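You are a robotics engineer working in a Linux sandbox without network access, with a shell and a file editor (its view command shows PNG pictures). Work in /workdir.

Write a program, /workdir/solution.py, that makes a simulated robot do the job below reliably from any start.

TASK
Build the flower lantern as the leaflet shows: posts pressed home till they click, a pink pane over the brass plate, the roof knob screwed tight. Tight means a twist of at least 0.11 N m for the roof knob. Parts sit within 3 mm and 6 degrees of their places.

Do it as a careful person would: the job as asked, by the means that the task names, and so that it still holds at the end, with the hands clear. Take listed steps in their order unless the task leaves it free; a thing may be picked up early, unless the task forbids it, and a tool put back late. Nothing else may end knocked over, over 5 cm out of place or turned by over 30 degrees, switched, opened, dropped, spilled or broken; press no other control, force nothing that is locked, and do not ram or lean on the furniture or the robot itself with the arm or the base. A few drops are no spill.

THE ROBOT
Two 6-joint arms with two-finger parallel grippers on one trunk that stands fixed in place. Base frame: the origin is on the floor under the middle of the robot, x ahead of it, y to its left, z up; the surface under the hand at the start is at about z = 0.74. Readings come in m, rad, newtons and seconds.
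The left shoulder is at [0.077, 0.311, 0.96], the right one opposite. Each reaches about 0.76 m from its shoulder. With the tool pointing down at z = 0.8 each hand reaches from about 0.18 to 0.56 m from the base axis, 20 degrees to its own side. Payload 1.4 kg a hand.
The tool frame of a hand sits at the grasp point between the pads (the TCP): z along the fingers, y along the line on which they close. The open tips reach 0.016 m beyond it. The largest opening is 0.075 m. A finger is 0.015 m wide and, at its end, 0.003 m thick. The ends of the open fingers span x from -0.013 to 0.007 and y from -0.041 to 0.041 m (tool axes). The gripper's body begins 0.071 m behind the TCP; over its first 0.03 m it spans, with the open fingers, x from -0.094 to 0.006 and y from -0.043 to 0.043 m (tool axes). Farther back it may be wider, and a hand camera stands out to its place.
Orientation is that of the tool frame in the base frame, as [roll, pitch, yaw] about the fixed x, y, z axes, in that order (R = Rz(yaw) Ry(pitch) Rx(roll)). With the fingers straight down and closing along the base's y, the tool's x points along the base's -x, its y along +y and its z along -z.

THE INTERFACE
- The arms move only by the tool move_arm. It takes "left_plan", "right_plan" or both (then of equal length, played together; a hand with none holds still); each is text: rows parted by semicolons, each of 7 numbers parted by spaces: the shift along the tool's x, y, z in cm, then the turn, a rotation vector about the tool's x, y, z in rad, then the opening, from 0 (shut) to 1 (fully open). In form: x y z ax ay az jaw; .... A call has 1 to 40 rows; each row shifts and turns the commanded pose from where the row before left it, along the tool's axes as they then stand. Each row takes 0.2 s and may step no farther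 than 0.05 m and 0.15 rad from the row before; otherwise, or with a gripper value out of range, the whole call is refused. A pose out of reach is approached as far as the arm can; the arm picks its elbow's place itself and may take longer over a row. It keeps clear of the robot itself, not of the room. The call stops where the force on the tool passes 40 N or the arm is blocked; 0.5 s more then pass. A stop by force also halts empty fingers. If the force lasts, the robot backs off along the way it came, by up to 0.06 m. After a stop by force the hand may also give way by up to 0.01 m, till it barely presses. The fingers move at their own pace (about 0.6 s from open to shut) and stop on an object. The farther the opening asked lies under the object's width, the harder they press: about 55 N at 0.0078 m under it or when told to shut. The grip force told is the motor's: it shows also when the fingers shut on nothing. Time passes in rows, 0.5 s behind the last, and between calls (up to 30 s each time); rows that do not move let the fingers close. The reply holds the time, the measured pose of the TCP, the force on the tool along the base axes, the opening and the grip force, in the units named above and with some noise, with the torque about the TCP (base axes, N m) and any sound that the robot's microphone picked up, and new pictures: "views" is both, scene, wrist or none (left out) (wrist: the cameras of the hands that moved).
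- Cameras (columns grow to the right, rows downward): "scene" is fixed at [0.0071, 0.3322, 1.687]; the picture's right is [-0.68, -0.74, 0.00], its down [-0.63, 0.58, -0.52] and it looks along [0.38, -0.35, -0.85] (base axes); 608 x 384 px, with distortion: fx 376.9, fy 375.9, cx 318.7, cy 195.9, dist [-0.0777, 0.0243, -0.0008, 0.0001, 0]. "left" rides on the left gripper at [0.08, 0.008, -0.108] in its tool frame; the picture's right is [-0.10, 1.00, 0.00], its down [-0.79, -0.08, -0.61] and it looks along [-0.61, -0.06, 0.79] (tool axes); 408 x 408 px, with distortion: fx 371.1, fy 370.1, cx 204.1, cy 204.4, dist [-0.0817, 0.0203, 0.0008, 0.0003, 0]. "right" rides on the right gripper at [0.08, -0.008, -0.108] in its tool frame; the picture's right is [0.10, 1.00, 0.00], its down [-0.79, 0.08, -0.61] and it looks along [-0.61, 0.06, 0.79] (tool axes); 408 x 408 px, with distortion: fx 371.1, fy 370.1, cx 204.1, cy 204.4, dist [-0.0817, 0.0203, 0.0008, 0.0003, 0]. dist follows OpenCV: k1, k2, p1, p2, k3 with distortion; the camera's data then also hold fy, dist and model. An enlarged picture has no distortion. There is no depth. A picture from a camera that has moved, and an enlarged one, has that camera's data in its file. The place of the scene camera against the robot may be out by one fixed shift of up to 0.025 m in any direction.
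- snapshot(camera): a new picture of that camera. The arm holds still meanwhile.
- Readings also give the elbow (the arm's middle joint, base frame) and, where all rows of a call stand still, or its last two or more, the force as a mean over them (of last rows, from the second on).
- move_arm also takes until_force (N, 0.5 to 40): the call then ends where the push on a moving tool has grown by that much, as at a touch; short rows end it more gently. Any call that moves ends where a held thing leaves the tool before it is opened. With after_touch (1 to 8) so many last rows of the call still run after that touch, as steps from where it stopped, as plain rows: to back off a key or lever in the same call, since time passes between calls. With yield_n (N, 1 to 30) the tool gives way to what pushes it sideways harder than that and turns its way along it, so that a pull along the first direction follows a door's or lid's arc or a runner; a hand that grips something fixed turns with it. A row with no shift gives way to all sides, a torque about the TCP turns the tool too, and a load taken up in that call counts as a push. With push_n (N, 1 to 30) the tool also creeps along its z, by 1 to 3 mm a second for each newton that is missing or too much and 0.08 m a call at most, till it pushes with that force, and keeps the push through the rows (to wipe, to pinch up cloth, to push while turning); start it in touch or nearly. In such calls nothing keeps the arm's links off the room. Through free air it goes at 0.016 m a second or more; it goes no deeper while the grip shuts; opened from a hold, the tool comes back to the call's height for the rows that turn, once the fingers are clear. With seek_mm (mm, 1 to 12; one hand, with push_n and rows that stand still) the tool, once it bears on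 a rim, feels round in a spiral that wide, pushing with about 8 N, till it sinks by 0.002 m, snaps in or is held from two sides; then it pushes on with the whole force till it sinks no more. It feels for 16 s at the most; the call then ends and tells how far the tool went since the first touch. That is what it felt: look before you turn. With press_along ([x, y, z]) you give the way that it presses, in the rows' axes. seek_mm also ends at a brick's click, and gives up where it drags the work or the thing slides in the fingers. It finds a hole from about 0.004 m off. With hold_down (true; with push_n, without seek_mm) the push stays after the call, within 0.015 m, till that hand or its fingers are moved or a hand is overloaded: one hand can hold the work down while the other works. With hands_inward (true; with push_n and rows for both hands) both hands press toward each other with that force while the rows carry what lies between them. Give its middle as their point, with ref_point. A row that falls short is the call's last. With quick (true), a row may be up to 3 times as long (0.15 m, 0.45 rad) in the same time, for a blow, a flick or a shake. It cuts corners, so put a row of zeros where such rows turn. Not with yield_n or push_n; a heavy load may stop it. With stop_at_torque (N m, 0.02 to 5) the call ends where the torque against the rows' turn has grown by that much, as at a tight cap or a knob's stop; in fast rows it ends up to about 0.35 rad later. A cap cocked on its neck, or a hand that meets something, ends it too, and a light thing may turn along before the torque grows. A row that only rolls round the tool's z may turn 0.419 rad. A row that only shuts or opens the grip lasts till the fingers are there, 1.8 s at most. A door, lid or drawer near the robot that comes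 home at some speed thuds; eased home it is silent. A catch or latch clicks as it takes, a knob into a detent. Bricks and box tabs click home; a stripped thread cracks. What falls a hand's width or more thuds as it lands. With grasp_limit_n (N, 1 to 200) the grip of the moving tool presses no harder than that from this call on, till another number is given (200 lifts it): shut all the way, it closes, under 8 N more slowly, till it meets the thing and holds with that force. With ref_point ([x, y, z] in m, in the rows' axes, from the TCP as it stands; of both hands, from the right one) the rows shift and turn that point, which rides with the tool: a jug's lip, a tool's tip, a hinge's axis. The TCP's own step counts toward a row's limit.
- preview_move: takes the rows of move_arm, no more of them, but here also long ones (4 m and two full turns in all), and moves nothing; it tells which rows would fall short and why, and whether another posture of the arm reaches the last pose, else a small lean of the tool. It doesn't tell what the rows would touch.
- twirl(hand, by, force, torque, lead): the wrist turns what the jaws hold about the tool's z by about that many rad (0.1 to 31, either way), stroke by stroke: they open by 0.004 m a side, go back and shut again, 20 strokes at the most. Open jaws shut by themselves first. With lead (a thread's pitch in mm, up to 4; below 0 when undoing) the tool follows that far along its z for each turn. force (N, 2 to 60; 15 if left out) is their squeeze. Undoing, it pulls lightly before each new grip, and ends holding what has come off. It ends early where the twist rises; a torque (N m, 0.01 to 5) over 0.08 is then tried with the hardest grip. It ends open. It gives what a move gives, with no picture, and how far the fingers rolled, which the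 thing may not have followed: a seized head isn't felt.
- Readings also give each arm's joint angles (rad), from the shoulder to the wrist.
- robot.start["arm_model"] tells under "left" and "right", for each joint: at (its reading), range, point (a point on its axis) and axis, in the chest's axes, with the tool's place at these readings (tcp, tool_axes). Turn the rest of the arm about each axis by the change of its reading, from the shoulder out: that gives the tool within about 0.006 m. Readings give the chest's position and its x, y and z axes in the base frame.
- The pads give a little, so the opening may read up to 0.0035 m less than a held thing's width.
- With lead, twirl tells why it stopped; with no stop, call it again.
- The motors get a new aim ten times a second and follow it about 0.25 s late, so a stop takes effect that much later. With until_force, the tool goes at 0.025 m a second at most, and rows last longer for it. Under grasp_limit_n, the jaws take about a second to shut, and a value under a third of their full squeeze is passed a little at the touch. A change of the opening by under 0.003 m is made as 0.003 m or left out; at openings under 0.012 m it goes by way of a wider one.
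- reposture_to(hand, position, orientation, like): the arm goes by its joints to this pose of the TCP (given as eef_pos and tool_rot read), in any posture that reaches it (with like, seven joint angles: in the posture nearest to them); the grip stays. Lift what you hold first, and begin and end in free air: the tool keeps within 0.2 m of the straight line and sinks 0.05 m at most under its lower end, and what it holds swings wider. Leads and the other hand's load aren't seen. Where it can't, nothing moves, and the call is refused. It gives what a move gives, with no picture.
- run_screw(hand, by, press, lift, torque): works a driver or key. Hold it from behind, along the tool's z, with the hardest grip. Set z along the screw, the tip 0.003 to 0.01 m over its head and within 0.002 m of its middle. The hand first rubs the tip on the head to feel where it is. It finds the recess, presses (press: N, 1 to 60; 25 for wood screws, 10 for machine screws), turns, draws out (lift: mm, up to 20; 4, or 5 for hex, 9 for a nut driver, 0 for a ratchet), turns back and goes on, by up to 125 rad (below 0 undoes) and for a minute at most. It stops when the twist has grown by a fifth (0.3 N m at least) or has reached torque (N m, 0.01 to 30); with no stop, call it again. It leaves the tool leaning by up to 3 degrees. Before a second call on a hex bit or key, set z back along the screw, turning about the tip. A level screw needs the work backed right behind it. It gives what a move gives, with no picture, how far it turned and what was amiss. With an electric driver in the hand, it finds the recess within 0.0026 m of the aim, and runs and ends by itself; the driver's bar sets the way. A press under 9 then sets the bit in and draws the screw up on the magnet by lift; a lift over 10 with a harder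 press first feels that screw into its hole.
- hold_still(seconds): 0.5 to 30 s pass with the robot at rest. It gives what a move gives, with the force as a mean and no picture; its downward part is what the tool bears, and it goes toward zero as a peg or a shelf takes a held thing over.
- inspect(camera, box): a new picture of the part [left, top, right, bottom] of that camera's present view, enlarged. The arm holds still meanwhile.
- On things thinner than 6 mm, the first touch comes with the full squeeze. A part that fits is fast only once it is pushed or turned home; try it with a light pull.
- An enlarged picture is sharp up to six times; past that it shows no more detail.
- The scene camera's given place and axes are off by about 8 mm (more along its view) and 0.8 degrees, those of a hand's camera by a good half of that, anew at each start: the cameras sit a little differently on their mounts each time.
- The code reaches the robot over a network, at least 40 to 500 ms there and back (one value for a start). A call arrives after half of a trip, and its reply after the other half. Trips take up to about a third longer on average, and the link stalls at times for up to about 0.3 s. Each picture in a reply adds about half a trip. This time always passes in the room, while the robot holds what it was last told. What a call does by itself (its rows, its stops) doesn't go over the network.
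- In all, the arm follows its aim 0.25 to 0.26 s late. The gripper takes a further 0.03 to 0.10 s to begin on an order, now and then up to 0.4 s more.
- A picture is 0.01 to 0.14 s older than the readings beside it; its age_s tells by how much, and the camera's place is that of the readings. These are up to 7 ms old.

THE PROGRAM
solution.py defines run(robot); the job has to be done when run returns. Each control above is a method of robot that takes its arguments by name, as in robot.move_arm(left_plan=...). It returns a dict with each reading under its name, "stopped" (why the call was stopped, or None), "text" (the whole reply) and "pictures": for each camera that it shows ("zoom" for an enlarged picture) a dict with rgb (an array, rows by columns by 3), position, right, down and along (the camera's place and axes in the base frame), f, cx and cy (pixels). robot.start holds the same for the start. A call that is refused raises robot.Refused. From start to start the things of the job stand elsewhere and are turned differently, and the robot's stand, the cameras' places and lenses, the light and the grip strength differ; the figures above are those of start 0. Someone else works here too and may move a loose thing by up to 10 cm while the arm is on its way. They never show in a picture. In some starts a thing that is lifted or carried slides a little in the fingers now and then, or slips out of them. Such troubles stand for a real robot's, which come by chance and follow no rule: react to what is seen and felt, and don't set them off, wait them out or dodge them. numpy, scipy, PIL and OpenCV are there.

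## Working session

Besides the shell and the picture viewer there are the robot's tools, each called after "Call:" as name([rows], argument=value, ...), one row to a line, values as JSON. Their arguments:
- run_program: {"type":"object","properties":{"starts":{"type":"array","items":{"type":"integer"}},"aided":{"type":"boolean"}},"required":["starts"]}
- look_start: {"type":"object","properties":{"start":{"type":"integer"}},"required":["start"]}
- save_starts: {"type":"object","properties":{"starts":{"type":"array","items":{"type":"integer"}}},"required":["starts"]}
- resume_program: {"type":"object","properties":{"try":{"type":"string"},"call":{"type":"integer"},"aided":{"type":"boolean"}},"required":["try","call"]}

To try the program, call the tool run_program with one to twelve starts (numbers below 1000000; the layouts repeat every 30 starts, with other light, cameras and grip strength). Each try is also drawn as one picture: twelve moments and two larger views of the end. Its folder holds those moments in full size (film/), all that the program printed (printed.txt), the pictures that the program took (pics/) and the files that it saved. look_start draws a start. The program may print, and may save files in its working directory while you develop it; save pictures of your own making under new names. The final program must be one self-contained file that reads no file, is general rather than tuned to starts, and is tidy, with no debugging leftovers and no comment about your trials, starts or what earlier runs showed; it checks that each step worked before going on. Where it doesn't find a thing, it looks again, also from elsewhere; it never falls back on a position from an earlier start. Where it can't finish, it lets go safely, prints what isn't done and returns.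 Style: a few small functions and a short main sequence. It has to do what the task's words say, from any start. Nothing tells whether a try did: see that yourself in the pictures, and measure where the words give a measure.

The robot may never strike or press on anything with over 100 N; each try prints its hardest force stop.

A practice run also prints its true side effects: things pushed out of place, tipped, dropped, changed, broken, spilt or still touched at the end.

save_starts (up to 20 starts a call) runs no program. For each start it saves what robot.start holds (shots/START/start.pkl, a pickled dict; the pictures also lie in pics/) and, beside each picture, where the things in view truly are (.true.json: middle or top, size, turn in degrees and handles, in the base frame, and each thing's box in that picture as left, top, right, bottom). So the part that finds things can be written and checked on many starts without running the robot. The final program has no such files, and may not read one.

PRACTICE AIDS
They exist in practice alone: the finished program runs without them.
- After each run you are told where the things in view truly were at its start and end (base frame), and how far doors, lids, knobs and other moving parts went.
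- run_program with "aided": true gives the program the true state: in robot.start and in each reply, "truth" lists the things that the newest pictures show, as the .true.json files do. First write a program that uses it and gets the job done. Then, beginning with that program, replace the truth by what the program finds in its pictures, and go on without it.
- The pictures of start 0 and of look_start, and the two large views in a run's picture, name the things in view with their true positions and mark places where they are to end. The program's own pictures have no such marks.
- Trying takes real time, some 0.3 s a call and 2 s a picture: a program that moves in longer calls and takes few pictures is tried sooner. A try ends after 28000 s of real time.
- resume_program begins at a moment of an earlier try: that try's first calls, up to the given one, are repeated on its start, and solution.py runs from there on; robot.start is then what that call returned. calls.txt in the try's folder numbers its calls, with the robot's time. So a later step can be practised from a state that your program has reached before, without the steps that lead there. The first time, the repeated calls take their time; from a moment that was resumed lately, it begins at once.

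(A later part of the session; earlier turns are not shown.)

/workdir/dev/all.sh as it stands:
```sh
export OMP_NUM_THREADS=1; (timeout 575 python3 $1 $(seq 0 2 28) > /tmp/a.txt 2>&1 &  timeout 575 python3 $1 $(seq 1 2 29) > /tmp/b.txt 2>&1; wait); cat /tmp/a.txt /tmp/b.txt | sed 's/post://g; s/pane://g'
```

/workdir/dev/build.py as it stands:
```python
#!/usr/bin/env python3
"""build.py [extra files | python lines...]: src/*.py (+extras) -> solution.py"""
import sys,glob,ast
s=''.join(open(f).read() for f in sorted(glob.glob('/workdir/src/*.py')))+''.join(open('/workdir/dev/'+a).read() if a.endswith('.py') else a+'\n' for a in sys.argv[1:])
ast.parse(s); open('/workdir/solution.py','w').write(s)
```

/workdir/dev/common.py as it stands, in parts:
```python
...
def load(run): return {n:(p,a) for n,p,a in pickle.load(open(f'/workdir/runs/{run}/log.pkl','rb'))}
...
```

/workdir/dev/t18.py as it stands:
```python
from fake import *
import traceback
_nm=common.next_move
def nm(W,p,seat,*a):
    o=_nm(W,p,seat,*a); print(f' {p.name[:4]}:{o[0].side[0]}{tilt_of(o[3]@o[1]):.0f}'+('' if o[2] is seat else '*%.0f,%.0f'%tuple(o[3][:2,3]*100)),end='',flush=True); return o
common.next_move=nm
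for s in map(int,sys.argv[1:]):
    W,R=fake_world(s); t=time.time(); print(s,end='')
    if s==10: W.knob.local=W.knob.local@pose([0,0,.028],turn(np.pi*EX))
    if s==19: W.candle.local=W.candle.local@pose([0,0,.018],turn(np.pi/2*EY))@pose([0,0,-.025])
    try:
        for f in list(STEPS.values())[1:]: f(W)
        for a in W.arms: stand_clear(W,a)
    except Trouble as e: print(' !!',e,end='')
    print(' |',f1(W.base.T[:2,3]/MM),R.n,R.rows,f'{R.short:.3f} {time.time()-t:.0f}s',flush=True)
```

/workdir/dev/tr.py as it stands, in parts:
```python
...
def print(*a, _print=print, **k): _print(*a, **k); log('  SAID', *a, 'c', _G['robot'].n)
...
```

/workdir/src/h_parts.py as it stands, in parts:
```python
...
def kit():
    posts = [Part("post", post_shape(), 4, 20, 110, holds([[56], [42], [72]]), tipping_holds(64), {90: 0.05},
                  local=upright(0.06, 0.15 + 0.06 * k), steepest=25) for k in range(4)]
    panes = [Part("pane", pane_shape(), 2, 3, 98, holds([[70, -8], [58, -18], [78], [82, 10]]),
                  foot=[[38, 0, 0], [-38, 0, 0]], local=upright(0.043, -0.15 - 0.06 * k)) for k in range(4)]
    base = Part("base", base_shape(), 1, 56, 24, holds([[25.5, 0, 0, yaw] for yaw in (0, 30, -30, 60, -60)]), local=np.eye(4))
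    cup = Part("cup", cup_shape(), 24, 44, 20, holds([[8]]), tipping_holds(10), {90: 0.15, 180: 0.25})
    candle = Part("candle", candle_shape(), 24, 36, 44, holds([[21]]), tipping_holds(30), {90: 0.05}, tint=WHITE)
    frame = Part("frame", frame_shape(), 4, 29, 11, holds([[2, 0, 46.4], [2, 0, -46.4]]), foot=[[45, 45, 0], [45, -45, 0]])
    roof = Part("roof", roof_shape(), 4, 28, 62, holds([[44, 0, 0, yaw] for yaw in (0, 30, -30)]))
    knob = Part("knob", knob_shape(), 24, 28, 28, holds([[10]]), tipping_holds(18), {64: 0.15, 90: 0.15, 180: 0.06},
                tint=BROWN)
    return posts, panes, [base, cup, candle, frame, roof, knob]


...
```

```bash
cd /workdir/runs; for f in 049*/log.txt 050*/log.txt 051*/log.txt; do awk -v f=$f '/^== aside (roof|frame|post)/{p=1; print f, $0} /chose.*REST/{p=1; print f} p&&/chose|pushed|sunk|settled|SAID/{print "     " $0} /sunk/{if(p)q=1} /settled/{if(q){p=0;q=0}}' $f; done | cut -c1-130 | head -120
```

```text
049_start76/log.txt == aside frame c 1111
       chose left  tilt 38.5 -12.0,48.1,19.0 headings 0.2,0.3
       pushed 5 4.8,0.5,-0.6,-0.1,-1.3,0.0 1.1,-0.5,-3.9
       pushed 5 5.7,0.3,-0.5,-0.1,-1.5,0.0 0.0,-0.4,-3.0
       pushed 5 7.5,0.1,-0.5,-0.1,-1.9,0.0 1.7,0.1,-2.8
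       pushed 5 4.7,-0.1,-0.5,-0.1,-1.3,0.0 1.5,0.2,-3.5
       pushed 8 9.9,0.4,-0.5,-0.2,-2.6,0.1 2.2,0.0,-0.6
       pushed 8 10.7,0.1,-1.3,-0.2,-2.8,0.1 -6.0,-0.5,11.9
       sunk 10.7,0.1,-1.3,-0.2,-2.8,0.1 -6.0,-0.5,11.9
       settled frame 0.91 -5.5,1.3,1.1,0.2,2.3,0.3
049_start76/log.txt == aside frame c 1370
       chose left  tilt 33.1 -14.2,50.8,21.7 headings 0.3,-0.3
       pushed 5 5.0,-0.6,-4.2,-0.2,-1.2,0.5 -4.7,-1.0,17.2
       sunk 5.0,-0.6,-4.2,-0.2,-1.2,0.5 -4.7,-1.0,17.2
       settled frame 0.48 1.9,4.5,2.8,0.1,0.7,-0.1
049_start76/log.txt
       chose left REST tilt 29.9 -5.0,46.3,19.5 headings 0.5,0.4
       pushed 5 1.5,-0.8,-0.8,0.0,-0.1,0.2 -2.2,0.8,6.8
       sunk 1.5,-0.8,-0.8,0.0,-0.1,0.2 -2.2,0.8,6.8
       settled frame 0.90 -0.8,-0.2,0.3,-0.0,0.1,-0.1
049_start76/log.txt == aside frame c 1599
       chose right  tilt 18.3 -2.4,-46.5,14.7 headings -0.2,4.6
       settled base 0.43 0.0,-0.0,0.0,0.0,-0.0,-0.0
       settled base 0.45 1.5,-0.1,-0.0,-0.0,0.0,0.0
       settled base 0.37 0.7,-1.3,0.0,-0.0,0.0,0.0
       settled base 0.36 -0.8,-1.2,0.0,-0.0,0.0,0.0
       settled base 0.39 0.0,-0.0,-0.0,-0.0,-0.0,-0.0
       pushed 5 -0.2,0.3,7.8,0.1,0.2,0.1 -0.8,1.2,5.8
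       settled base 0.41 0.0,0.0,-0.0,0.0,0.0,0.0
       settled base 0.34 -0.7,1.4,-0.0,0.0,0.0,0.0
       settled base 0.45 -0.0,-0.0,0.0,0.0,0.0,0.0
       pushed 5 0.4,-0.4,7.4,1.3,1.2,-0.8 -0.6,2.4,6.3
       settled base 0.45 -0.9,-1.1,0.0,0.0,0.0,0.1
       settled base 0.39 0.9,1.3,-0.0,-0.0,0.0,0.0
       settled base 0.39 -0.9,-1.1,0.0,0.0,0.0,0.1
       pushed 5 4.3,1.7,7.1,1.3,0.1,-1.1 2.9,3.5,8.2
       settled base 0.29 0.9,1.2,-0.0,-0.0,-0.0,-0.0
       settled base 0.32 1.5,-0.2,-0.0,0.0,-0.0,-0.0
       settled base 0.39 -0.0,-0.0,0.0,0.0,0.0,0.0
       pushed 5 -5.9,3.0,7.0,-0.4,-0.5,-0.0 -6.0,-3.7,7.5
       settled base 0.43 -0.0,-0.0,0.0,0.0,0.0,0.0
       settled base 0.35 -0.8,-1.2,0.0,-0.0,-0.0,-0.0
       settled base 0.43 0.0,0.0,-0.0,0.0,0.0,0.0
       pushed 5 -3.5,3.2,10.1,2.1,-1.7,0.8 5.7,1.0,4.5
       SAID Stopped, as the frame did not go into its place. Not done: frame and roof, knob. c 1752
049_start76/log.txt == aside frame c 1752
049_start89/log.txt
       chose left REST tilt 19.7 -2.0,-0.0,74.6 headings 0.1,0.2
       pushed 5 0.5,-0.4,-1.5,-0.0,-0.2,-0.1 0.9,0.7,7.8
       sunk 0.5,-0.4,-1.5,-0.0,-0.2,-0.1 0.9,0.7,7.8
       settled post 0.92 -0.0,0.6,0.9,-0.0,0.3,0.0
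049_start92/log.txt == aside roof c 100
       chose left  tilt 40.0 -0.0,5.8,60.8 headings -51.9,0.0
       settled roof 0.85 -0.3,-0.5,0.7,-0.1,0.3,0.1
       pushed 5 -2.4,-5.6,-0.2,-1.3,0.5,-0.0 -2.8,0.9,4.1
       pushed 5 -2.9,-7.5,0.2,-1.7,0.5,-0.1 -1.5,-0.3,0.6
       pushed 5 -2.7,-11.6,-0.2,-2.6,0.5,0.0 1.2,-0.7,-4.4
       pushed 5 -2.8,-14.1,0.0,-3.1,0.5,0.1 -0.2,-0.6,-1.6
       pushed 8 -3.5,-18.3,-0.4,-4.1,0.6,0.0 0.3,-0.6,-0.7
       pushed 8 -4.0,-20.4,-0.3,-4.5,0.6,0.0 1.5,-0.1,-1.3
       sunk -4.0,-20.4,-0.3,-4.5,0.6,0.0 1.5,-0.1,-1.3
       settled roof 0.75 0.7,5.3,1.0,4.5,-0.6,-0.7
049_start92/log.txt
       chose left REST tilt -80.0 -7.9,0.0,19.4 headings -45.1,-135.0
       settled knob 0.89 0.1,0.3,0.1,0.4,0.0,0.1
       pushed 5 5.7,-0.2,0.6,-0.4,0.1,-0.0 -0.1,1.7,2.6
       pushed 5 10.7,-0.9,0.5,-0.3,0.1,0.0 -1.0,1.9,9.5
       sunk 10.7,-0.9,0.5,-0.3,0.1,0.0 -1.0,1.9,9.5
       settled knob 0.78 -0.1,5.7,-8.9,1.1,0.1,0.0
049_start92/log.txt
       chose left REST tilt 50.0 -9.2,-0.0,25.7 headings 45.1,-30.0
       settled knob 1.02 -0.0,-0.0,0.1,-0.0,0.1,0.0
       pushed 5 8.5,-1.2,-0.6,-0.3,-2.4,0.0 -3.8,2.1,9.2
       sunk 8.5,-1.2,-0.6,-0.3,-2.4,0.0 -3.8,2.1,9.2
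       settled knob 0.70 -1.1,-0.0,-0.7,0.3,1.7,-0.0
049_start94/log.txt == aside roof c 109
       chose right  tilt 10.0 -1.6,0.0,61.0 headings -9.2,-0.0
       settled roof 0.66 0.0,-0.2,-0.1,0.0,0.0,0.0
       pushed 5 0.2,-1.5,-0.1,-0.2,0.0,-0.1 2.3,-0.9,6.5
       sunk 0.2,-1.5,-0.1,-0.2,0.0,-0.1 2.3,-0.9,6.5
       settled roof 0.72 -0.3,0.7,-0.4,0.1,-0.0,0.2
049_start95/log.txt == aside post c 459
       chose right  tilt 9.4 -0.6,0.1,72.4 headings 0.8,0.4
       SAID Trying again, as the post jammed on its way down. c 463
       settled base 0.00 0.0,0.0,0.0,0.0,0.0,0.0
       settled base 0.00 0.0,0.0,0.0,0.0,0.0,0.0
       settled base 0.00 0.0,0.0,0.0,0.0,0.0,0.0
       settled base 0.00 0.0,0.0,0.0,0.0,0.0,0.0
       settled base 0.00 0.0,0.0,0.0,0.0,0.0,0.0
       settled base 0.00 0.0,0.0,0.0,0.0,0.0,0.0
       settled base 0.00 0.0,0.0,0.0,0.0,0.0,0.0
       settled base 0.00 0.0,0.0,0.0,0.0,0.0,0.0
       settled base 0.00 0.0,0.0,0.0,0.0,0.0,0.0
       settled base 0.00 0.0,0.0,0.0,0.0,0.0,0.0
       settled base 0.00 0.0,0.0,0.0,0.0,0.0,0.0
       settled base 0.00 0.0,0.0,0.0,0.0,0.0,0.0
       settled base 0.00 0.0,0.0,0.0,0.0,0.0,0.0
       settled base 0.00 0.0,0.0,0.0,0.0,0.0,0.0
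       settled base 0.00 0.0,0.0,0.0,0.0,0.0,0.0
       settled base 0.29 -0.2,-1.1,-0.8,-0.1,0.5,-0.4
       settled base 0.32 -2.0,-0.2,-0.1,-0.4,0.9,-0.2
       settled base 0.31 -7.2,-2.1,6.9,-3.0,4.7,-2.1
       settled base 0.42 -11.1,3.8,8.0,1.8,4.0,-1.0
       settled base 0.35 9.8,9.6,1.1,-1.7,2.2,4.8
       settled base 0.44 4.4,-5.1,1.6,0.7,1.5,-3.2
       settled base 0.24 -5.3,6.2,0.5,1.1,0.5,-0.5
       settled base 0.29 -0.6,-0.9,0.1,-0.1,0.4,-0.4
       settled base 0.26 -1.8,-5.3,-1.3,-0.8,1.2,-0.1
       settled base 0.26 -4.9,-2.7,0.1,1.0,-1.5,1.4
       settled base 0.24 -3.8,4.0,-0.7,0.4,-1.0,1.4
       settled base 0.14 6.1,-3.1,-0.1,1.3,-0.7,0.8
       settled base 0.17 -10.0,-5.4,-1.7,-0.4,1.3,-4.2
       settled base 0.24 -5.3,6.2,0.5,1.1,0.5,-0.5
       settled base 0.29 -0.7,-0.9,0.6,-0.1,0.2,-0.5
       settled base 0.26 -1.3,-2.3,-0.5,-0.8,0.7,-0.2
       settled base 0.18 -5.8,2.2,-0.7,-2.2,-0.5,1.8
       settled base 0.17 -4.1,4.2,-0.1,0.1,0.4,1.7
       settled base 0.14 -0.1,-0.0,0.5,-0.3,5.1,-3.7
       settled base 0.16 -12.5,2.4,-2.3,-3.8,0.3,-0.6
       settled base 0.24 -5.3,6.2,0.5,1.1,0.5,-0.5
```

```bash
cd /workdir/dev; sed -i 's/steepest=25) for k/steepest=35) for k/' ../src/h_parts.py; cat common.py | head -30; cat fake.py; ./build.py; sh all.sh t18.py | sort -n | cut -c1-200
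```

```text
import sys,pickle,glob,json,time
sys.path.insert(0,'/workdir/dev')
for f in sorted(glob.glob('/workdir/src/*.py')): exec(compile(open(f).read(),f,'exec'))
from mont import mont
from scipy.optimize import linprog
exec(open("/workdir/dev/atrest.py").read())
np.set_printoptions(precision=2,suppress=True,linewidth=200)
def campose(p):
    u,_,v=np.linalg.svd(np.c_[p['right'],p['down'],p['along']]); return pose(p['position'],u@v)
def load(run): return {n:(p,a) for n,p,a in pickle.load(open(f'/workdir/runs/{run}/log.pkl','rb'))}
def rectify(v,x0,x1,y0,y1,z=0,res=1.0):
    X,Y=np.meshgrid(np.arange(x1,x0,-res),np.arange(y1,y0,-res),indexing='ij')
    px=v.project(np.dstack([X,Y,np.full_like(X,z)])*MM)
    return (v.colours(px)*v.inside(px)[...,None]).astype(np.uint8)[...,::-1]
def gam(rgb): return (255*(np.asarray(rgb)/255.)**0.6).astype(np.uint8)
def draw(fit,view,k=2,things=None):
    im=cv2.resize(gam(view.rgb)[...,::-1],None,fx=k,fy=k,interpolation=cv2.INTER_CUBIC).copy()
    for e in fit.edges:
        if e.view is not view: continue
        s=e.thing.shape
        a,b=(view.project(apply(e.thing.T,s.middle[e.index]+t*s.half[e.index])) for t in(-.5,.5))
        for p,q,m in zip(a,b,e.miss):
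            c=(0,255,0) if abs(m)<1 else (0,0,255) if np.isfinite(m) else (255,128,0)
            cv2.line(im,tuple((((p+.5)*k-.5)*16).astype(int)),tuple((((q+.5)*k-.5)*16).astype(int)),c,1,cv2.LINE_AA,4)
    return im
def records(run):
    out=[]
    with open(glob.glob(f'/workdir/runs/{run}*/rec.pkl')[0],'rb') as f:
        while True:
            try: out.append(pickle.load(f))
"""Kinematic stand-in: exact arm, no pictures. For testing the planning on the layouts."""
import common
from common import *
from lay import layout
ST=unpack(records('016')[0][2])
class Fake:
    class Refused(Exception): pass
    def __init__(self):
        self.start=ST; self.n=0; self.s=dict(ST); self.s['stopped']=None; self.C={s:Chain(ST,s) for s in('left','right')}; self.short=0; self.rows=0; self.W=None
        self.T={s:pose(ST[s+'_eef_pos'],Rotation.from_euler('xyz',ST[s+'_tool_rot']).as_matrix()) for s in self.C}; self.last=self.s
    def move_arm(self,**kw):
        self.n+=1; s='left' if 'left_plan' in kw else 'right'; T=self.T[s]
        for r in kw[s+'_plan'].split(';'):
            r=np.array([float(x) for x in r.split()]); T=T@nudge(r[:6]*[.01,.01,.01,1,1,1]); self.rows+=1
            assert np.linalg.norm(r[:3])<5 and np.linalg.norm(r[3:6])<.15 and 0<=r[6]<=1,r
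        if 'push_n' in kw:
            arm=self.W.arms[s=='right']; T=moved(T,-min(offset(arm.held,self.seat)[1]-(.0062 if self.seat.swing else 0),.012)*EZ)
        q,e=self.C[s].solve(T); self.short=max(self.short,e); self.T[s]=T; d=self.s=dict(self.s)
        op=r[6]*OPEN
        if op==0: op=self.width-.001
        d[s+'_wrist_force']=[0,0,6*('push_n' in kw)]
        d.update({s+'_eef_pos':T[:3,3],s+'_tool_rot':Rotation.from_matrix(T[:3,:3]).as_euler('xyz'),s+'_joint angles':np.insert(q,2,0),s+'_opening':op,'text':'','heard':'snap' if 'push_n' in kw else None,'stopped':'torque' if 'stop_at_torque' in kw and W_gap(self.W) else None}); return d
def W_gap(W): return W.knob.local[2,3]<.0622
class NoView:
    def visible(self,*a): return [0]*99
class NoFit:
    views=[type('V',(),dict(T=None))()]
    anchored=True; view=type('V',(),dict(T=None))()
    def share(self,*a): return 1
    def support(self,*a): return 100,100
def fake_world(s):
    L=layout(s); ps=[t['centre'] for t in L if 'post' in t['name']]; pn=[t['centre'] for t in L if 'pane' in t['name']]
    bx=ps[0][0]-.06; by=min(p[1] for p in ps)-.15 if len(ps)==4 else max(p[1] for p in pn)+.152
    R=Fake(); W=World(R); R.W=W; off=np.array([bx,by,.748])
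    for a in W.arms: a.calibration.board=pose(-off); a.read(R.s); a.located=True; a.go_by_readings(a.home)
    default=dict(cup=(-.1,.1),candle=(-.1,-.1),knob=(-.16,0))
    if s==2: default=dict(candle=(-.177,.051),knob=(-.212,-.196))
    for p in W.loose[1:]:
        ts=[t for t in L if t['name'].split()[-1]==p.name]
        c,yaw=(np.array(ts[0]['centre'])-off,ts[0]['yaw']) if ts else (None,0)
        if s==2 and p.name in default: c=default[p.name]
        if c is None:
            c=[q for q in ((-.1,.1),(-.1,-.1),(-.16,0),(-.17,.1),(-.1,0)) if vacant(W,q,.035)][0]
        p.local=at_rest(p.shape,upright(c[0],c[1],0,yaw*DEG))
    def look(arm,parts=None,*a,**k):
        return NoFit()
    W.look=look; common.postures=lambda *a: []; W.settle=lambda views,part,guesses: (setattr(part,'local',guesses[0][0]),1)[1]
    for a in W.arms: a.view=NoView
    return W,R
_pick=common.pick
def pick(world,arm,part,*a,**k): arm.robot.width=part.width; return _pick(world,arm,part,*a,**k)
common.pick=pick
_watch=common.watch
def watch(world,arm,seat,*a,**k): arm.robot.seat=seat; return _watch(world,arm,seat,*a,**k)
common.watch=watch
common.follow_hold=lambda *a,**k: None
0 cup:l30 cand:r10 base:r10 l30*-15,15 r10 l20 l30 l10 r10 r10 r10 r10 knob:r30 fram:l20 roof:r10 knob:r-0 | -125.0,-34.3 309 2217 0.000 42s
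1 cup:r50 cand:r10 knob:l10 base:r10 r40*5,8 r30 l20 l30 l10 r10 r10 r10 r10 fram:r10 roof:r10 knob:l-0*-15,15 knob:r-0 | -125.0,-34.3 317 2218 0.000 23s
2 cup:l10 cand:l10 roof:l40 knob:r10 base:l20 l10*-7,-5 r20 l20 l30 l20 r20 r10 r10 r10 fram:l20 roof:l30 knob:r-0 | -125.0,-234.3 320 2301 0.000 30s
3 cup:r10 cand:r20 knob:r10 base:r10 l20*-7,10 r20 l20 l30 l10 r10 r10 r10 r10 fram:l20 roof:r10 knob:r-0 | -125.0,-84.3 308 2185 0.000 26s
4 cup:l20 cand:l20 roof:r20 knob:r10 base:r20 l20*-1,5 r30 l20 l30 l10 r10 r10 r10 r10 fram:l20 roof:r20 knob:r-0 | -125.0,-134.3 320 2276 0.000 29s
5 cup:r20 cand:r10 base:r10 l20*-15,10 r10 l20 l30 l10 r10 r10 r10 r10 knob:r30 fram:l20 roof:r10 knob:r-0 | -125.0,-84.3 308 2210 0.000 49s
6 cup:l10 cand:l10 knob:l10 base:l10 l20 l10 l10 l10 r10 r10 r10 r10 fram:l10 roof:r10 knob:r-0 | -125.0,-113.9 295 2106 0.000 19s
7 cup:r10 cand:r10 base:r10 l20 l10 l10 l10 r10 r10 r10 r10 fram:l10 roof:r10 knob:r-0 | -125.0,-13.9 285 2059 0.000 17s
8 cup:r10 cand:l40 base:r10 l20*-11,10 r10 l20 l30 l10 r10 r10 r10 r10 fram:l20 roof:r10 knob:r-0 | -125.0,-84.3 299 2175 0.000 23s
9 cup:r10 cand:l20 knob:r-0 base:r10 l20 l10 l10 l10 r10 r10 r10 r10 fram:l10 roof:r10 knob:r-0 | -125.0,-13.9 298 2159 0.000 21s
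10 cup:r10 cand:l30 base:r10 knob:r40*5,8 knob:r50*-3,19 knob:r10*-10,-30 knob:r50 l20 l10 l10 l10 r10 r10 r10 r10 fram:l10 roof:r10 knob:r-0 | -125.0,36.1 325 2358 0.000 101s
11 cup:l10 cand:l10 knob:l10 base:l10 l20 l10 l10 l10 r10 r10 r10 r10 fram:l10 roof:r10 knob:r-0 | -125.0,-113.9 295 2080 0.000 18s
12 cup:r10 cand:r10 knob:r10 base:r10 l30*-15,15 r10 l20 l30 l10 r10 r10 r10 r10 fram:l20 roof:r10 knob:r-0 | -125.0,-34.3 308 2180 0.000 22s
13 cup:r10 cand:r10 knob:r10 base:r10 l30*-15,15 r10 l20 l30 l10 r10 r10 r10 r10 fram:l20 roof:r10 knob:r-0 | -125.0,-34.3 308 2192 0.000 18s
14 cup:l10 cand:l20 knob:r-0 base:r10 l20 l10 l10 l10 r10 r10 r10 r10 fram:l10 roof:r10 knob:r-0 | -125.0,-63.9 297 2160 0.000 25s
15 cup:l20 cand:l20 roof:r20 knob:r10 base:r20 l20*-1,5 r30 l20 l30 l10 r10 r10 r10 r10 fram:l20 roof:r20 knob:r-0 | -125.0,-134.3 320 2263 0.000 23s
16 cup:r10 cand:l30 knob:r-0 base:r10 l20*-7,10 r20 l20 l30 l10 r10 r10 r10 r10 fram:l20 roof:r10 knob:r-0 | -125.0,-84.3 310 2237 0.000 24s
17 cup:l-10 cand:r10 knob:l10 base:r10 l20 l10 l10 l10 r10 r10 r10 r10 fram:l10 roof:r10 knob:r-0 | -125.0,-13.9 299 2195 0.000 20s
18 cup:r40 cand:r10 base:r10 r30 l30 l30 l20 r10 r10 r10 r20 fram:r-0 roof:r10 knob:r-0 | -125.0,65.7 282 2029 0.000 17s
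19 cup:r-0 cand:l-50*-15,15 cand:r10 knob:l10 base:r10 l30*-7,15 r20 l20 l30 l10 r10 r10 r10 r10 fram:l20 roof:r10 knob:r-0 | -125.0,-34.3 323 2332 0.014 27s
20 cup:l10 cand:l10 roof:r40 base:l20 l20*-15,0 r10 l20 l30 l10 r20 r10 r10 r10 fram:l20 roof:l30 knob:r-0 | -125.0,-184.3 309 2244 0.000 22s
21 cup:r10 cand:r10 knob:r10 base:r10 l30*-5,14 r20 l20 l30 l10 r10 r10 r10 r10 fram:l20 roof:r10 knob:r-0 | -125.0,-34.3 308 2150 0.000 24s
22 cup:r10 cand:l30 knob:r30 base:r10 l30*-7,15 r20 l20 l30 l10 r10 r10 r10 r10 fram:l20 roof:r10 knob:r-0 | -125.0,-34.3 310 2222 0.000 23s
23 cup:r20 cand:l30 base:r10 l30*-15,15 r10 l20 l30 l10 r10 r10 r10 r10 fram:l20 roof:r10 knob:r-0 | -125.0,-34.3 299 2183 0.000 21s
24 cup:r10 cand:r10 knob:r10 base:r10 l30*-15,15 r10 l20 l30 l10 r10 r10 r10 r10 fram:l20 roof:r10 knob:r-0 | -125.0,-34.3 308 2166 0.000 21s
25 cup:r10 cand:r10 knob:r10 base:r10 r30 l30 l30 l20 r10 r10 r10 r20 fram:r20 roof:r10 knob:r-0 | -125.0,65.7 293 2085 0.000 20s
26 cup:r20 cand:l20 roof:r10 base:r20 l20*-11,9 r20 l20 l30 l10 r10 r10 r10 r10 fram:l20 roof:r10 knob:r-0 | -125.0,-134.3 310 2208 0.000 25s
27 cup:r40 cand:r20 knob:r10 base:r10 l20 l10 l10 l10 r10 r10 r10 r10 fram:l10 roof:r10 knob:r-0 | -125.0,36.1 297 2150 0.000 19s
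28 cup:l-10 cand:l10 knob:l10 base:l10 l20 l10 l10 l10 r10 r10 r10 r10 fram:l10 roof:r10 knob:r-0 | -125.0,-163.9 295 2098 0.000 20s
29 cup:r-0 cand:r10 knob:l10 base:r10 l30*-7,15 r20 l20 l30 l10 r10 r10 r10 r10 fram:l20 roof:r10 knob:r-0 | -125.0,-34.3 310 2230 0.014 20s
```

```bash
cd /workdir/dev; python3 t75.py 0.385 0.075; tail -75 ../runs/052_start329/calls.txt | cut -c1-150 | head -5; grep -n "" ../runs/052_start329/calls.txt | wc -l; ls ../runs/051_start131 | head; ls ../runs/051_start131/film 2>/dev/null
```

```text
knob:r-0 from -108.0,175.0 to -134.0,-29.0 head 135.0 120.0
   r 33 upper,fore,wrist,hand 142.5,131.4,154.0,12.8 ball [ 7.  3. 16.] end -108.0,175.0,58.0
   r 4 upper,fore,wrist,hand 140.1,121.4,155.9,17.0 ball [ -4.  42. -75.] end -108.0,175.0,30.0
   r 3 upper,fore,wrist,hand 141.9,124.7,163.2,20.9 ball [ -4.  42. -75.] end -108.0,175.0,48.6
   r 14 upper,fore,wrist,hand 150.0,138.6,151.6,20.6 ball [-8.  3. 16.] end -134.0,-29.0,234.6
788 1901.9 s snapshot
789 1904.6 s move_arm
790 1904.9 s snapshot
791 1907.0 s move_arm
792 1907.2 s snapshot
862
calls.txt
film.png
log.txt
n0004a.jpg
n0007a.jpg
n0009a.jpg
n0011a.jpg
n0013a.jpg
n0015a.jpg
n0017a.jpg
```

View /workdir/runs/052_start329/film.png

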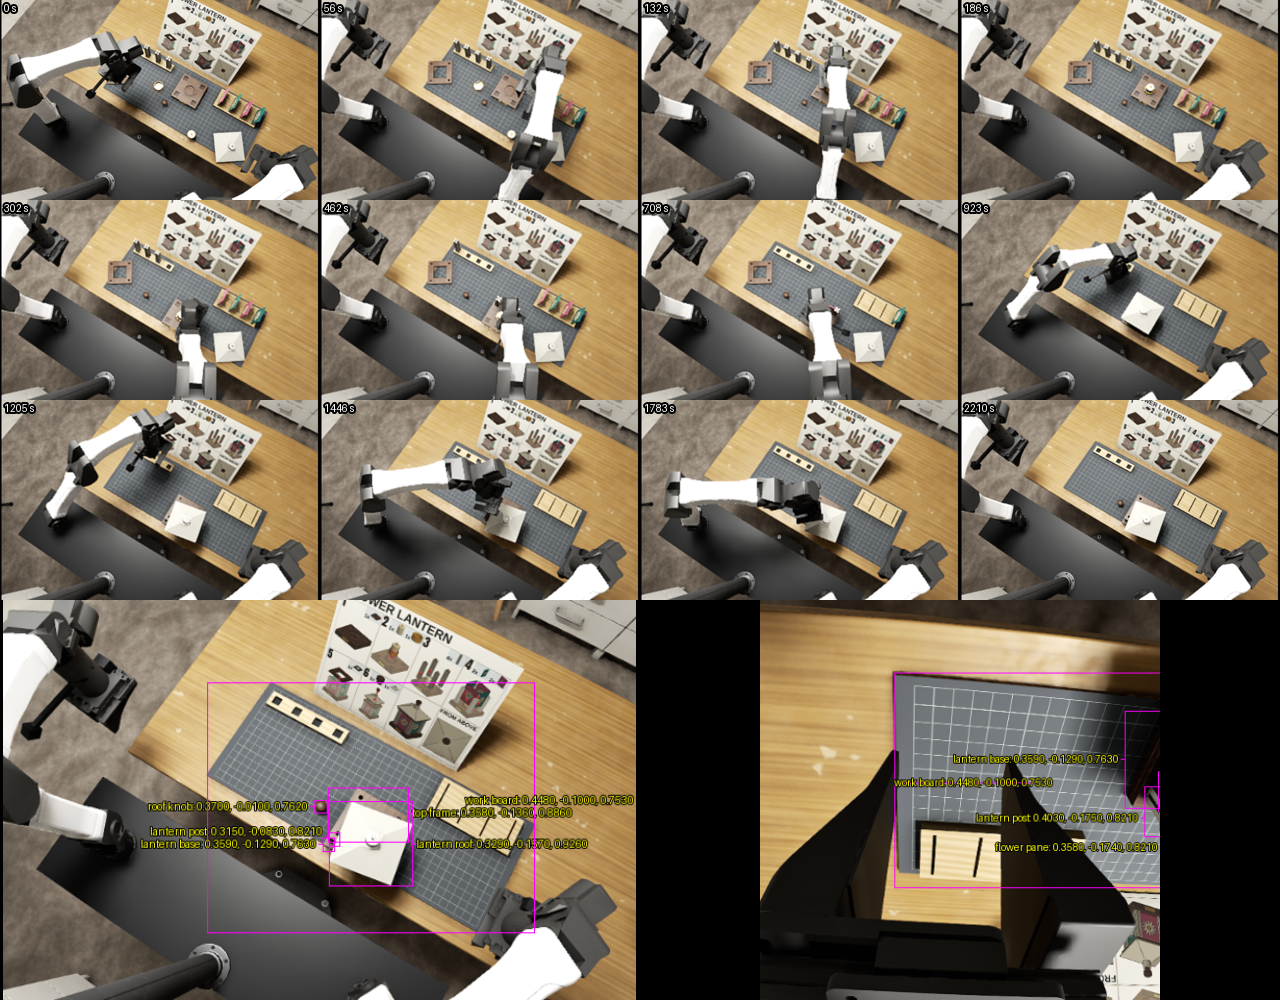

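```bash
cd /workdir/runs/052_start329; awk '$2>770 && $2<1260{printf "%s:%s%s ", $1,$2,substr($4,1,1)}' calls.txt | fold -w 200; echo; cd /workdir/shots; ls | tr '\n' ' '
```

```text
514:771.4m 515:773.2m 516:773.4s 517:777.5m 518:780.4m 519:780.6s 520:782.8m 521:784.0m 522:785.2m 523:786.3m 524:787.5m 525:787.8s 526:789.3m 527:793.9m 528:794.1s 529:796.0m 530:797.1m 531:798.3m 53
2:799.4m 533:800.6m 534:801.7m 535:802.0s 536:802.9i 537:803.3i 538:804.8m 539:806.0m 540:807.1m 541:807.4s 542:808.2i 543:808.6i 544:810.7m 545:812.5m 546:814.2m 547:814.5s 548:816.5m 549:817.6m 550:
819.2m 551:819.5s 552:825.4m 553:828.5m 554:828.7s 555:831.0m 556:832.2m 557:833.3m 558:833.6s 559:835.2m 560:840.6m 561:840.8s 562:842.7m 563:844.0m 564:845.2m 565:846.4m 566:847.5m 567:848.7m 568:84
9.9m 569:850.1s 570:851.2i 571:852.6m 572:853.8m 573:854.0s 574:855.0i 575:857.1m 576:858.8m 577:860.6m 578:860.9s 579:863.1m 580:864.7m 581:865.8m 582:867.4m 583:869.2m 584:869.5s 585:875.9m 586:876.
2s 587:877.6m 588:879.4m 589:885.9m 590:889.7m 591:889.9s 592:893.5m 593:893.7s 594:899.3m 595:899.6s 596:913.8m 597:914.1s 598:916.1m 599:917.2m 600:918.4m 601:919.6m 602:920.8m 603:921.0s 604:922.6m
 605:924.8m 606:925.1s 607:926.7m 608:929.2m 609:930.3m 610:931.5m 611:932.6m 612:934.2m 613:934.5s 614:938.9m 615:946.3m 616:946.5s 617:948.5m 618:949.7m 619:950.8m 620:951.1s 621:952.7m 622:957.1m 6
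23:957.3s 624:963.8m 625:968.2m 626:968.5s 627:971.2m 628:971.5s 629:974.8m 630:975.1s 631:1007.1m 632:1007.5s 633:1010.2m 634:1010.5s 635:1013.9m 636:1014.1s 637:1042.0m 638:1042.2s 639:1045.0m 640:1
045.2s 641:1048.5m 642:1048.8s 643:1078.0m 644:1078.4s 645:1081.1m 646:1081.4s 647:1083.6m 648:1083.8s 649:1085.9m 650:1086.2s 651:1088.5m 652:1088.8s 653:1091.1m 654:1091.4s 655:1124.6m 656:1124.9s 6
57:1127.5m 658:1127.8s 659:1131.2m 660:1131.4s 661:1164.9m 662:1165.2s 663:1168.0m 664:1168.2s 665:1171.6m 666:1171.9s 667:1204.7m 668:1205.0s 669:1208.0m 670:1208.2s 671:1210.7m 672:1211.0s 673:1214.
4m 674:1214.7s 675:1248.8m 676:1249.0s 677:1251.5m 678:1251.8s 679:1255.1m 680:1255.4s 
0 1 10 11 12 13 14 15 16 17 18 19 2 20 21 22 23 24 25 26 27 28 29 3 4 5 6 7 8 9 
```

Call:
save_starts(starts=[319,321,329])

```text
shots/319: start.pkl, pics/000_scene.true.json, pics/000_right.true.json, pics/000_left.true.json
shots/321: start.pkl, pics/000_scene.true.json, pics/000_right.true.json, pics/000_left.true.json
shots/329: start.pkl, pics/000_scene.true.json, pics/000_right.true.json, pics/000_left.true.json
```

```bash
cd /workdir/dev; python3 t75.py 0.42 0.14; python3 t75.py 0.45 0.12; python3 - <<'E'
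import pickle
for s in (319,321,329):
    d=pickle.load(open(f'/workdir/shots/{s}/start.pkl','rb')); print(s,d['left_eef_pos'],d['right_eef_pos'])
E
```

```text
knob:l-0* from -73.0,240.0 to -85.0,150.0 head -30.0 -0.0
   l 14 upper,fore,wrist,hand 251.0,181.2,160.0,44.6 ball [-84. -42. -75.] end -73.0,240.0,58.0
   l 4 upper,fore,wrist,hand 251.0,181.1,136.4,20.9 ball [-84. -42. -75.] end -73.0,240.0,30.0
   l 3 upper,fore,wrist,hand 251.0,181.1,143.7,28.1 ball [-84. -42. -75.] end -73.0,240.0,48.6
   l 10 upper,fore,wrist,hand 239.0,137.9,92.0,10.4 ball [ -4.  -25.2 -75. ] end -85.0,150.0,36.6
   l 7 upper,fore,wrist,hand 238.5,134.4,92.0,11.8 ball [-84. -42. -95.] end -85.0,150.0,33.1
   l 4 upper,fore,wrist,hand 239.6,141.6,92.0,6.7 ball [ -4. -42. -75.] end -85.0,150.0,60.3
knob:r-0 from -85.0,150.0 to -134.0,-29.0 head 135.0 120.0
   l 16 upper,fore,wrist,hand 250.0,173.7,117.8,38.1 ball [-54. -18. -36.] end -243.0,520.0,242.0
   r 32 upper,fore,wrist,hand 141.5,126.7,149.1,11.3 ball [ 7. -3. 16.] end -85.0,150.0,58.0
   r 4 upper,fore,wrist,hand 134.2,115.8,141.7,8.2 ball [ -4.  42. -75.] end -85.0,150.0,30.0
   r 3 upper,fore,wrist,hand 136.7,120.1,144.3,8.4 ball [ -4.  42. -75.] end -85.0,150.0,48.6
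   r 14 upper,fore,wrist,hand 150.6,136.4,147.7,20.6 ball [-8. -3. 16.] end -134.0,-29.0,234.6
knob:l-0* from -43.0,220.0 to -85.0,150.0 head -30.0 -0.0
   l 15 upper,fore,wrist,hand 250.9,161.1,144.3,33.9 ball [-84. -42. -75.] end -43.0,220.0,58.0
   l 4 upper,fore,wrist,hand 250.9,161.1,125.5,17.0 ball [-68. -42. -75.] end -43.0,220.0,30.0
   l 3 upper,fore,wrist,hand 250.9,161.1,132.8,17.5 ball [-84. -42. -75.] end -43.0,220.0,48.6
   l 10 upper,fore,wrist,hand 239.0,137.9,92.0,10.4 ball [ -4.  -25.2 -75. ] end -85.0,150.0,36.6
   l 7 upper,fore,wrist,hand 238.5,134.4,92.0,11.8 ball [-84. -42. -95.] end -85.0,150.0,33.1
   l 4 upper,fore,wrist,hand 239.6,141.6,92.0,6.7 ball [ -4. -42. -75.] end -85.0,150.0,60.3
knob:r-0 from -85.0,150.0 to -134.0,-29.0 head 135.0 120.0
   l 16 upper,fore,wrist,hand 250.0,173.7,117.8,38.1 ball [-54. -18. -36.] end -243.0,520.0,242.0
   r 32 upper,fore,wrist,hand 141.5,126.7,149.1,11.3 ball [ 7. -3. 16.] end -85.0,150.0,58.0
   r 4 upper,fore,wrist,hand 134.2,115.8,141.7,8.2 ball [ -4.  42. -75.] end -85.0,150.0,30.0
   r 3 upper,fore,wrist,hand 136.7,120.1,144.3,8.4 ball [ -4.  42. -75.] end -85.0,150.0,48.6
   r 14 upper,fore,wrist,hand 150.6,136.4,147.7,20.6 ball [-8. -3. 16.] end -134.0,-29.0,234.6
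319 [0.3185, 0.0999, 0.9724] [0.2588, -0.4632, 0.971]
321 [0.307, 0.1308, 0.9722] [0.2526, -0.4719, 0.9712]
329 [0.3025, 0.1406, 0.9722] [0.2617, -0.4604, 0.971]
```

```bash
cd /workdir; tail -n 20 runs/052_start*/printed.txt; cat src/b_shape.py | sed -n 85,129p; grep -l "stopped" runs/05[01]*/log.txt | head; grep -h -i "stopped.*force\|force.*40" runs/05[01]*/log.txt | cut -c1-200 | head
```

```text
==> runs/052_start313/printed.txt <==
The lantern is built.

==> runs/052_start314/printed.txt <==
Trying again, as the roof is not where it was.
The lantern is built.

==> runs/052_start316/printed.txt <==
Trying again, as the post does not sit in its place.
The lantern is built.

==> runs/052_start319/printed.txt <==
Trying again, as the post did not go into its place.
Trying again, as the post is not where it was put.
Trying again, as no arm can bring the post to its place.
Trying again, as no arm can bring the post to its place.
Trying again, as no arm can bring the post to its place.
Stopped, as no arm can bring the post to its place. Not done: posts, panes, frame and roof, knob.

==> runs/052_start321/printed.txt <==
Trying again, as the post does not sit in its place.
Trying again, as the post did not go into its place.
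Trying again, as the post did not go into its place.
Trying again, as the post was not caught.
Trying again, as the left arm fell short.
Trying again, as the post is not where it was put.
Stopped, as 32 is not a number from 1 to 30. Not done: posts, panes, frame and roof, knob.

==> runs/052_start323/printed.txt <==
The lantern is built.

==> runs/052_start324/printed.txt <==
Trying again, as the knob is not where it was.
The lantern is built.

==> runs/052_start326/printed.txt <==
The lantern is built.

==> runs/052_start328/printed.txt <==
Trying again, as the left arm fell short.
Trying again, as the knob is not where it was.
The lantern is built.

==> runs/052_start329/printed.txt <==
Trying again, as the knob is not where it was.
Trying again, as the roof is not where it was.
Trying again, as the roof is not where it was.
Trying again, as the roof is not where it was.
Stopped, as the roof is not where it was. Not done: knob.
        return self.holder.T @ self.local if self.holder else self.local

    def chain(self):
        return [self] + (self.holder.chain() if self.holder else [])


def first_hit(eye, points, things):
    """For each point, the share of the way from the eye at which a block of one of the things begins, or else 1."""
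    hit = np.ones(len(points))
    for thing in things:
        shape, back = thing.shape, inv(thing.T)
        if not shape.blocks:
            continue
        origin = apply(back, eye)
        slope = (apply(back, points) - origin) @ shape.normals.T + 1e-12
        crossing = (shape.offsets - 0.4 * MM - shape.normals @ origin) / slope
        enter = np.maximum.reduceat(np.where(slope < 0, crossing, 0), shape.firsts, axis=1).clip(0)
        leave = np.minimum.reduceat(np.where(slope > 0, crossing, 1), shape.firsts, axis=1)
        hit = np.minimum(hit, np.where(enter < leave, enter, 1).min(1))
    return hit


def hidden(eye, points, things):
    return first_hit(eye, points, things) < 1


def relief(eye, ground, things):
    """The height of what the eye sees in front of each point of the ground."""
    return eye[2] + (ground[:, 2] - eye[2]) * first_hit(eye, ground, things)


def gaps(points, thing):
    """How far each of the points is from the thing's nearest block, or a little less."""
    beyond = apply(inv(thing.T), points) @ thing.shape.normals.T - thing.shape.offsets
    return np.maximum.reduceat(beyond, thing.shape.firsts, axis=1).min(1)


def clearance(points, radii, things, enough=0.03):
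    """The least room between balls round the points and the things."""
    room, middle = enough, points.mean(0)
    extent = (np.linalg.norm(points - middle, axis=1) + radii).max()
    for thing in things:
        if math.dist(middle, thing.T[:3, 3]) < extent + thing.shape.radius + room:
            room = min(room, (gaps(points, thing) - radii).min())
    return room
runs/050_start102/log.txt
runs/050_start103/log.txt
runs/050_start105/log.txt
runs/050_start106/log.txt
runs/050_start107/log.txt
runs/050_start108/log.txt
runs/050_start110/log.txt
runs/050_start111/log.txt
runs/050_start112/log.txt
runs/050_start114/log.txt
    c695 move_arm {'until_force': 8} left hand out of reach, approached as far as the arm can: row 8 (row 8: the arm would meet the robot's body; short by 0.015 m and 0.0 rad) | stopped in row 8 (left
```

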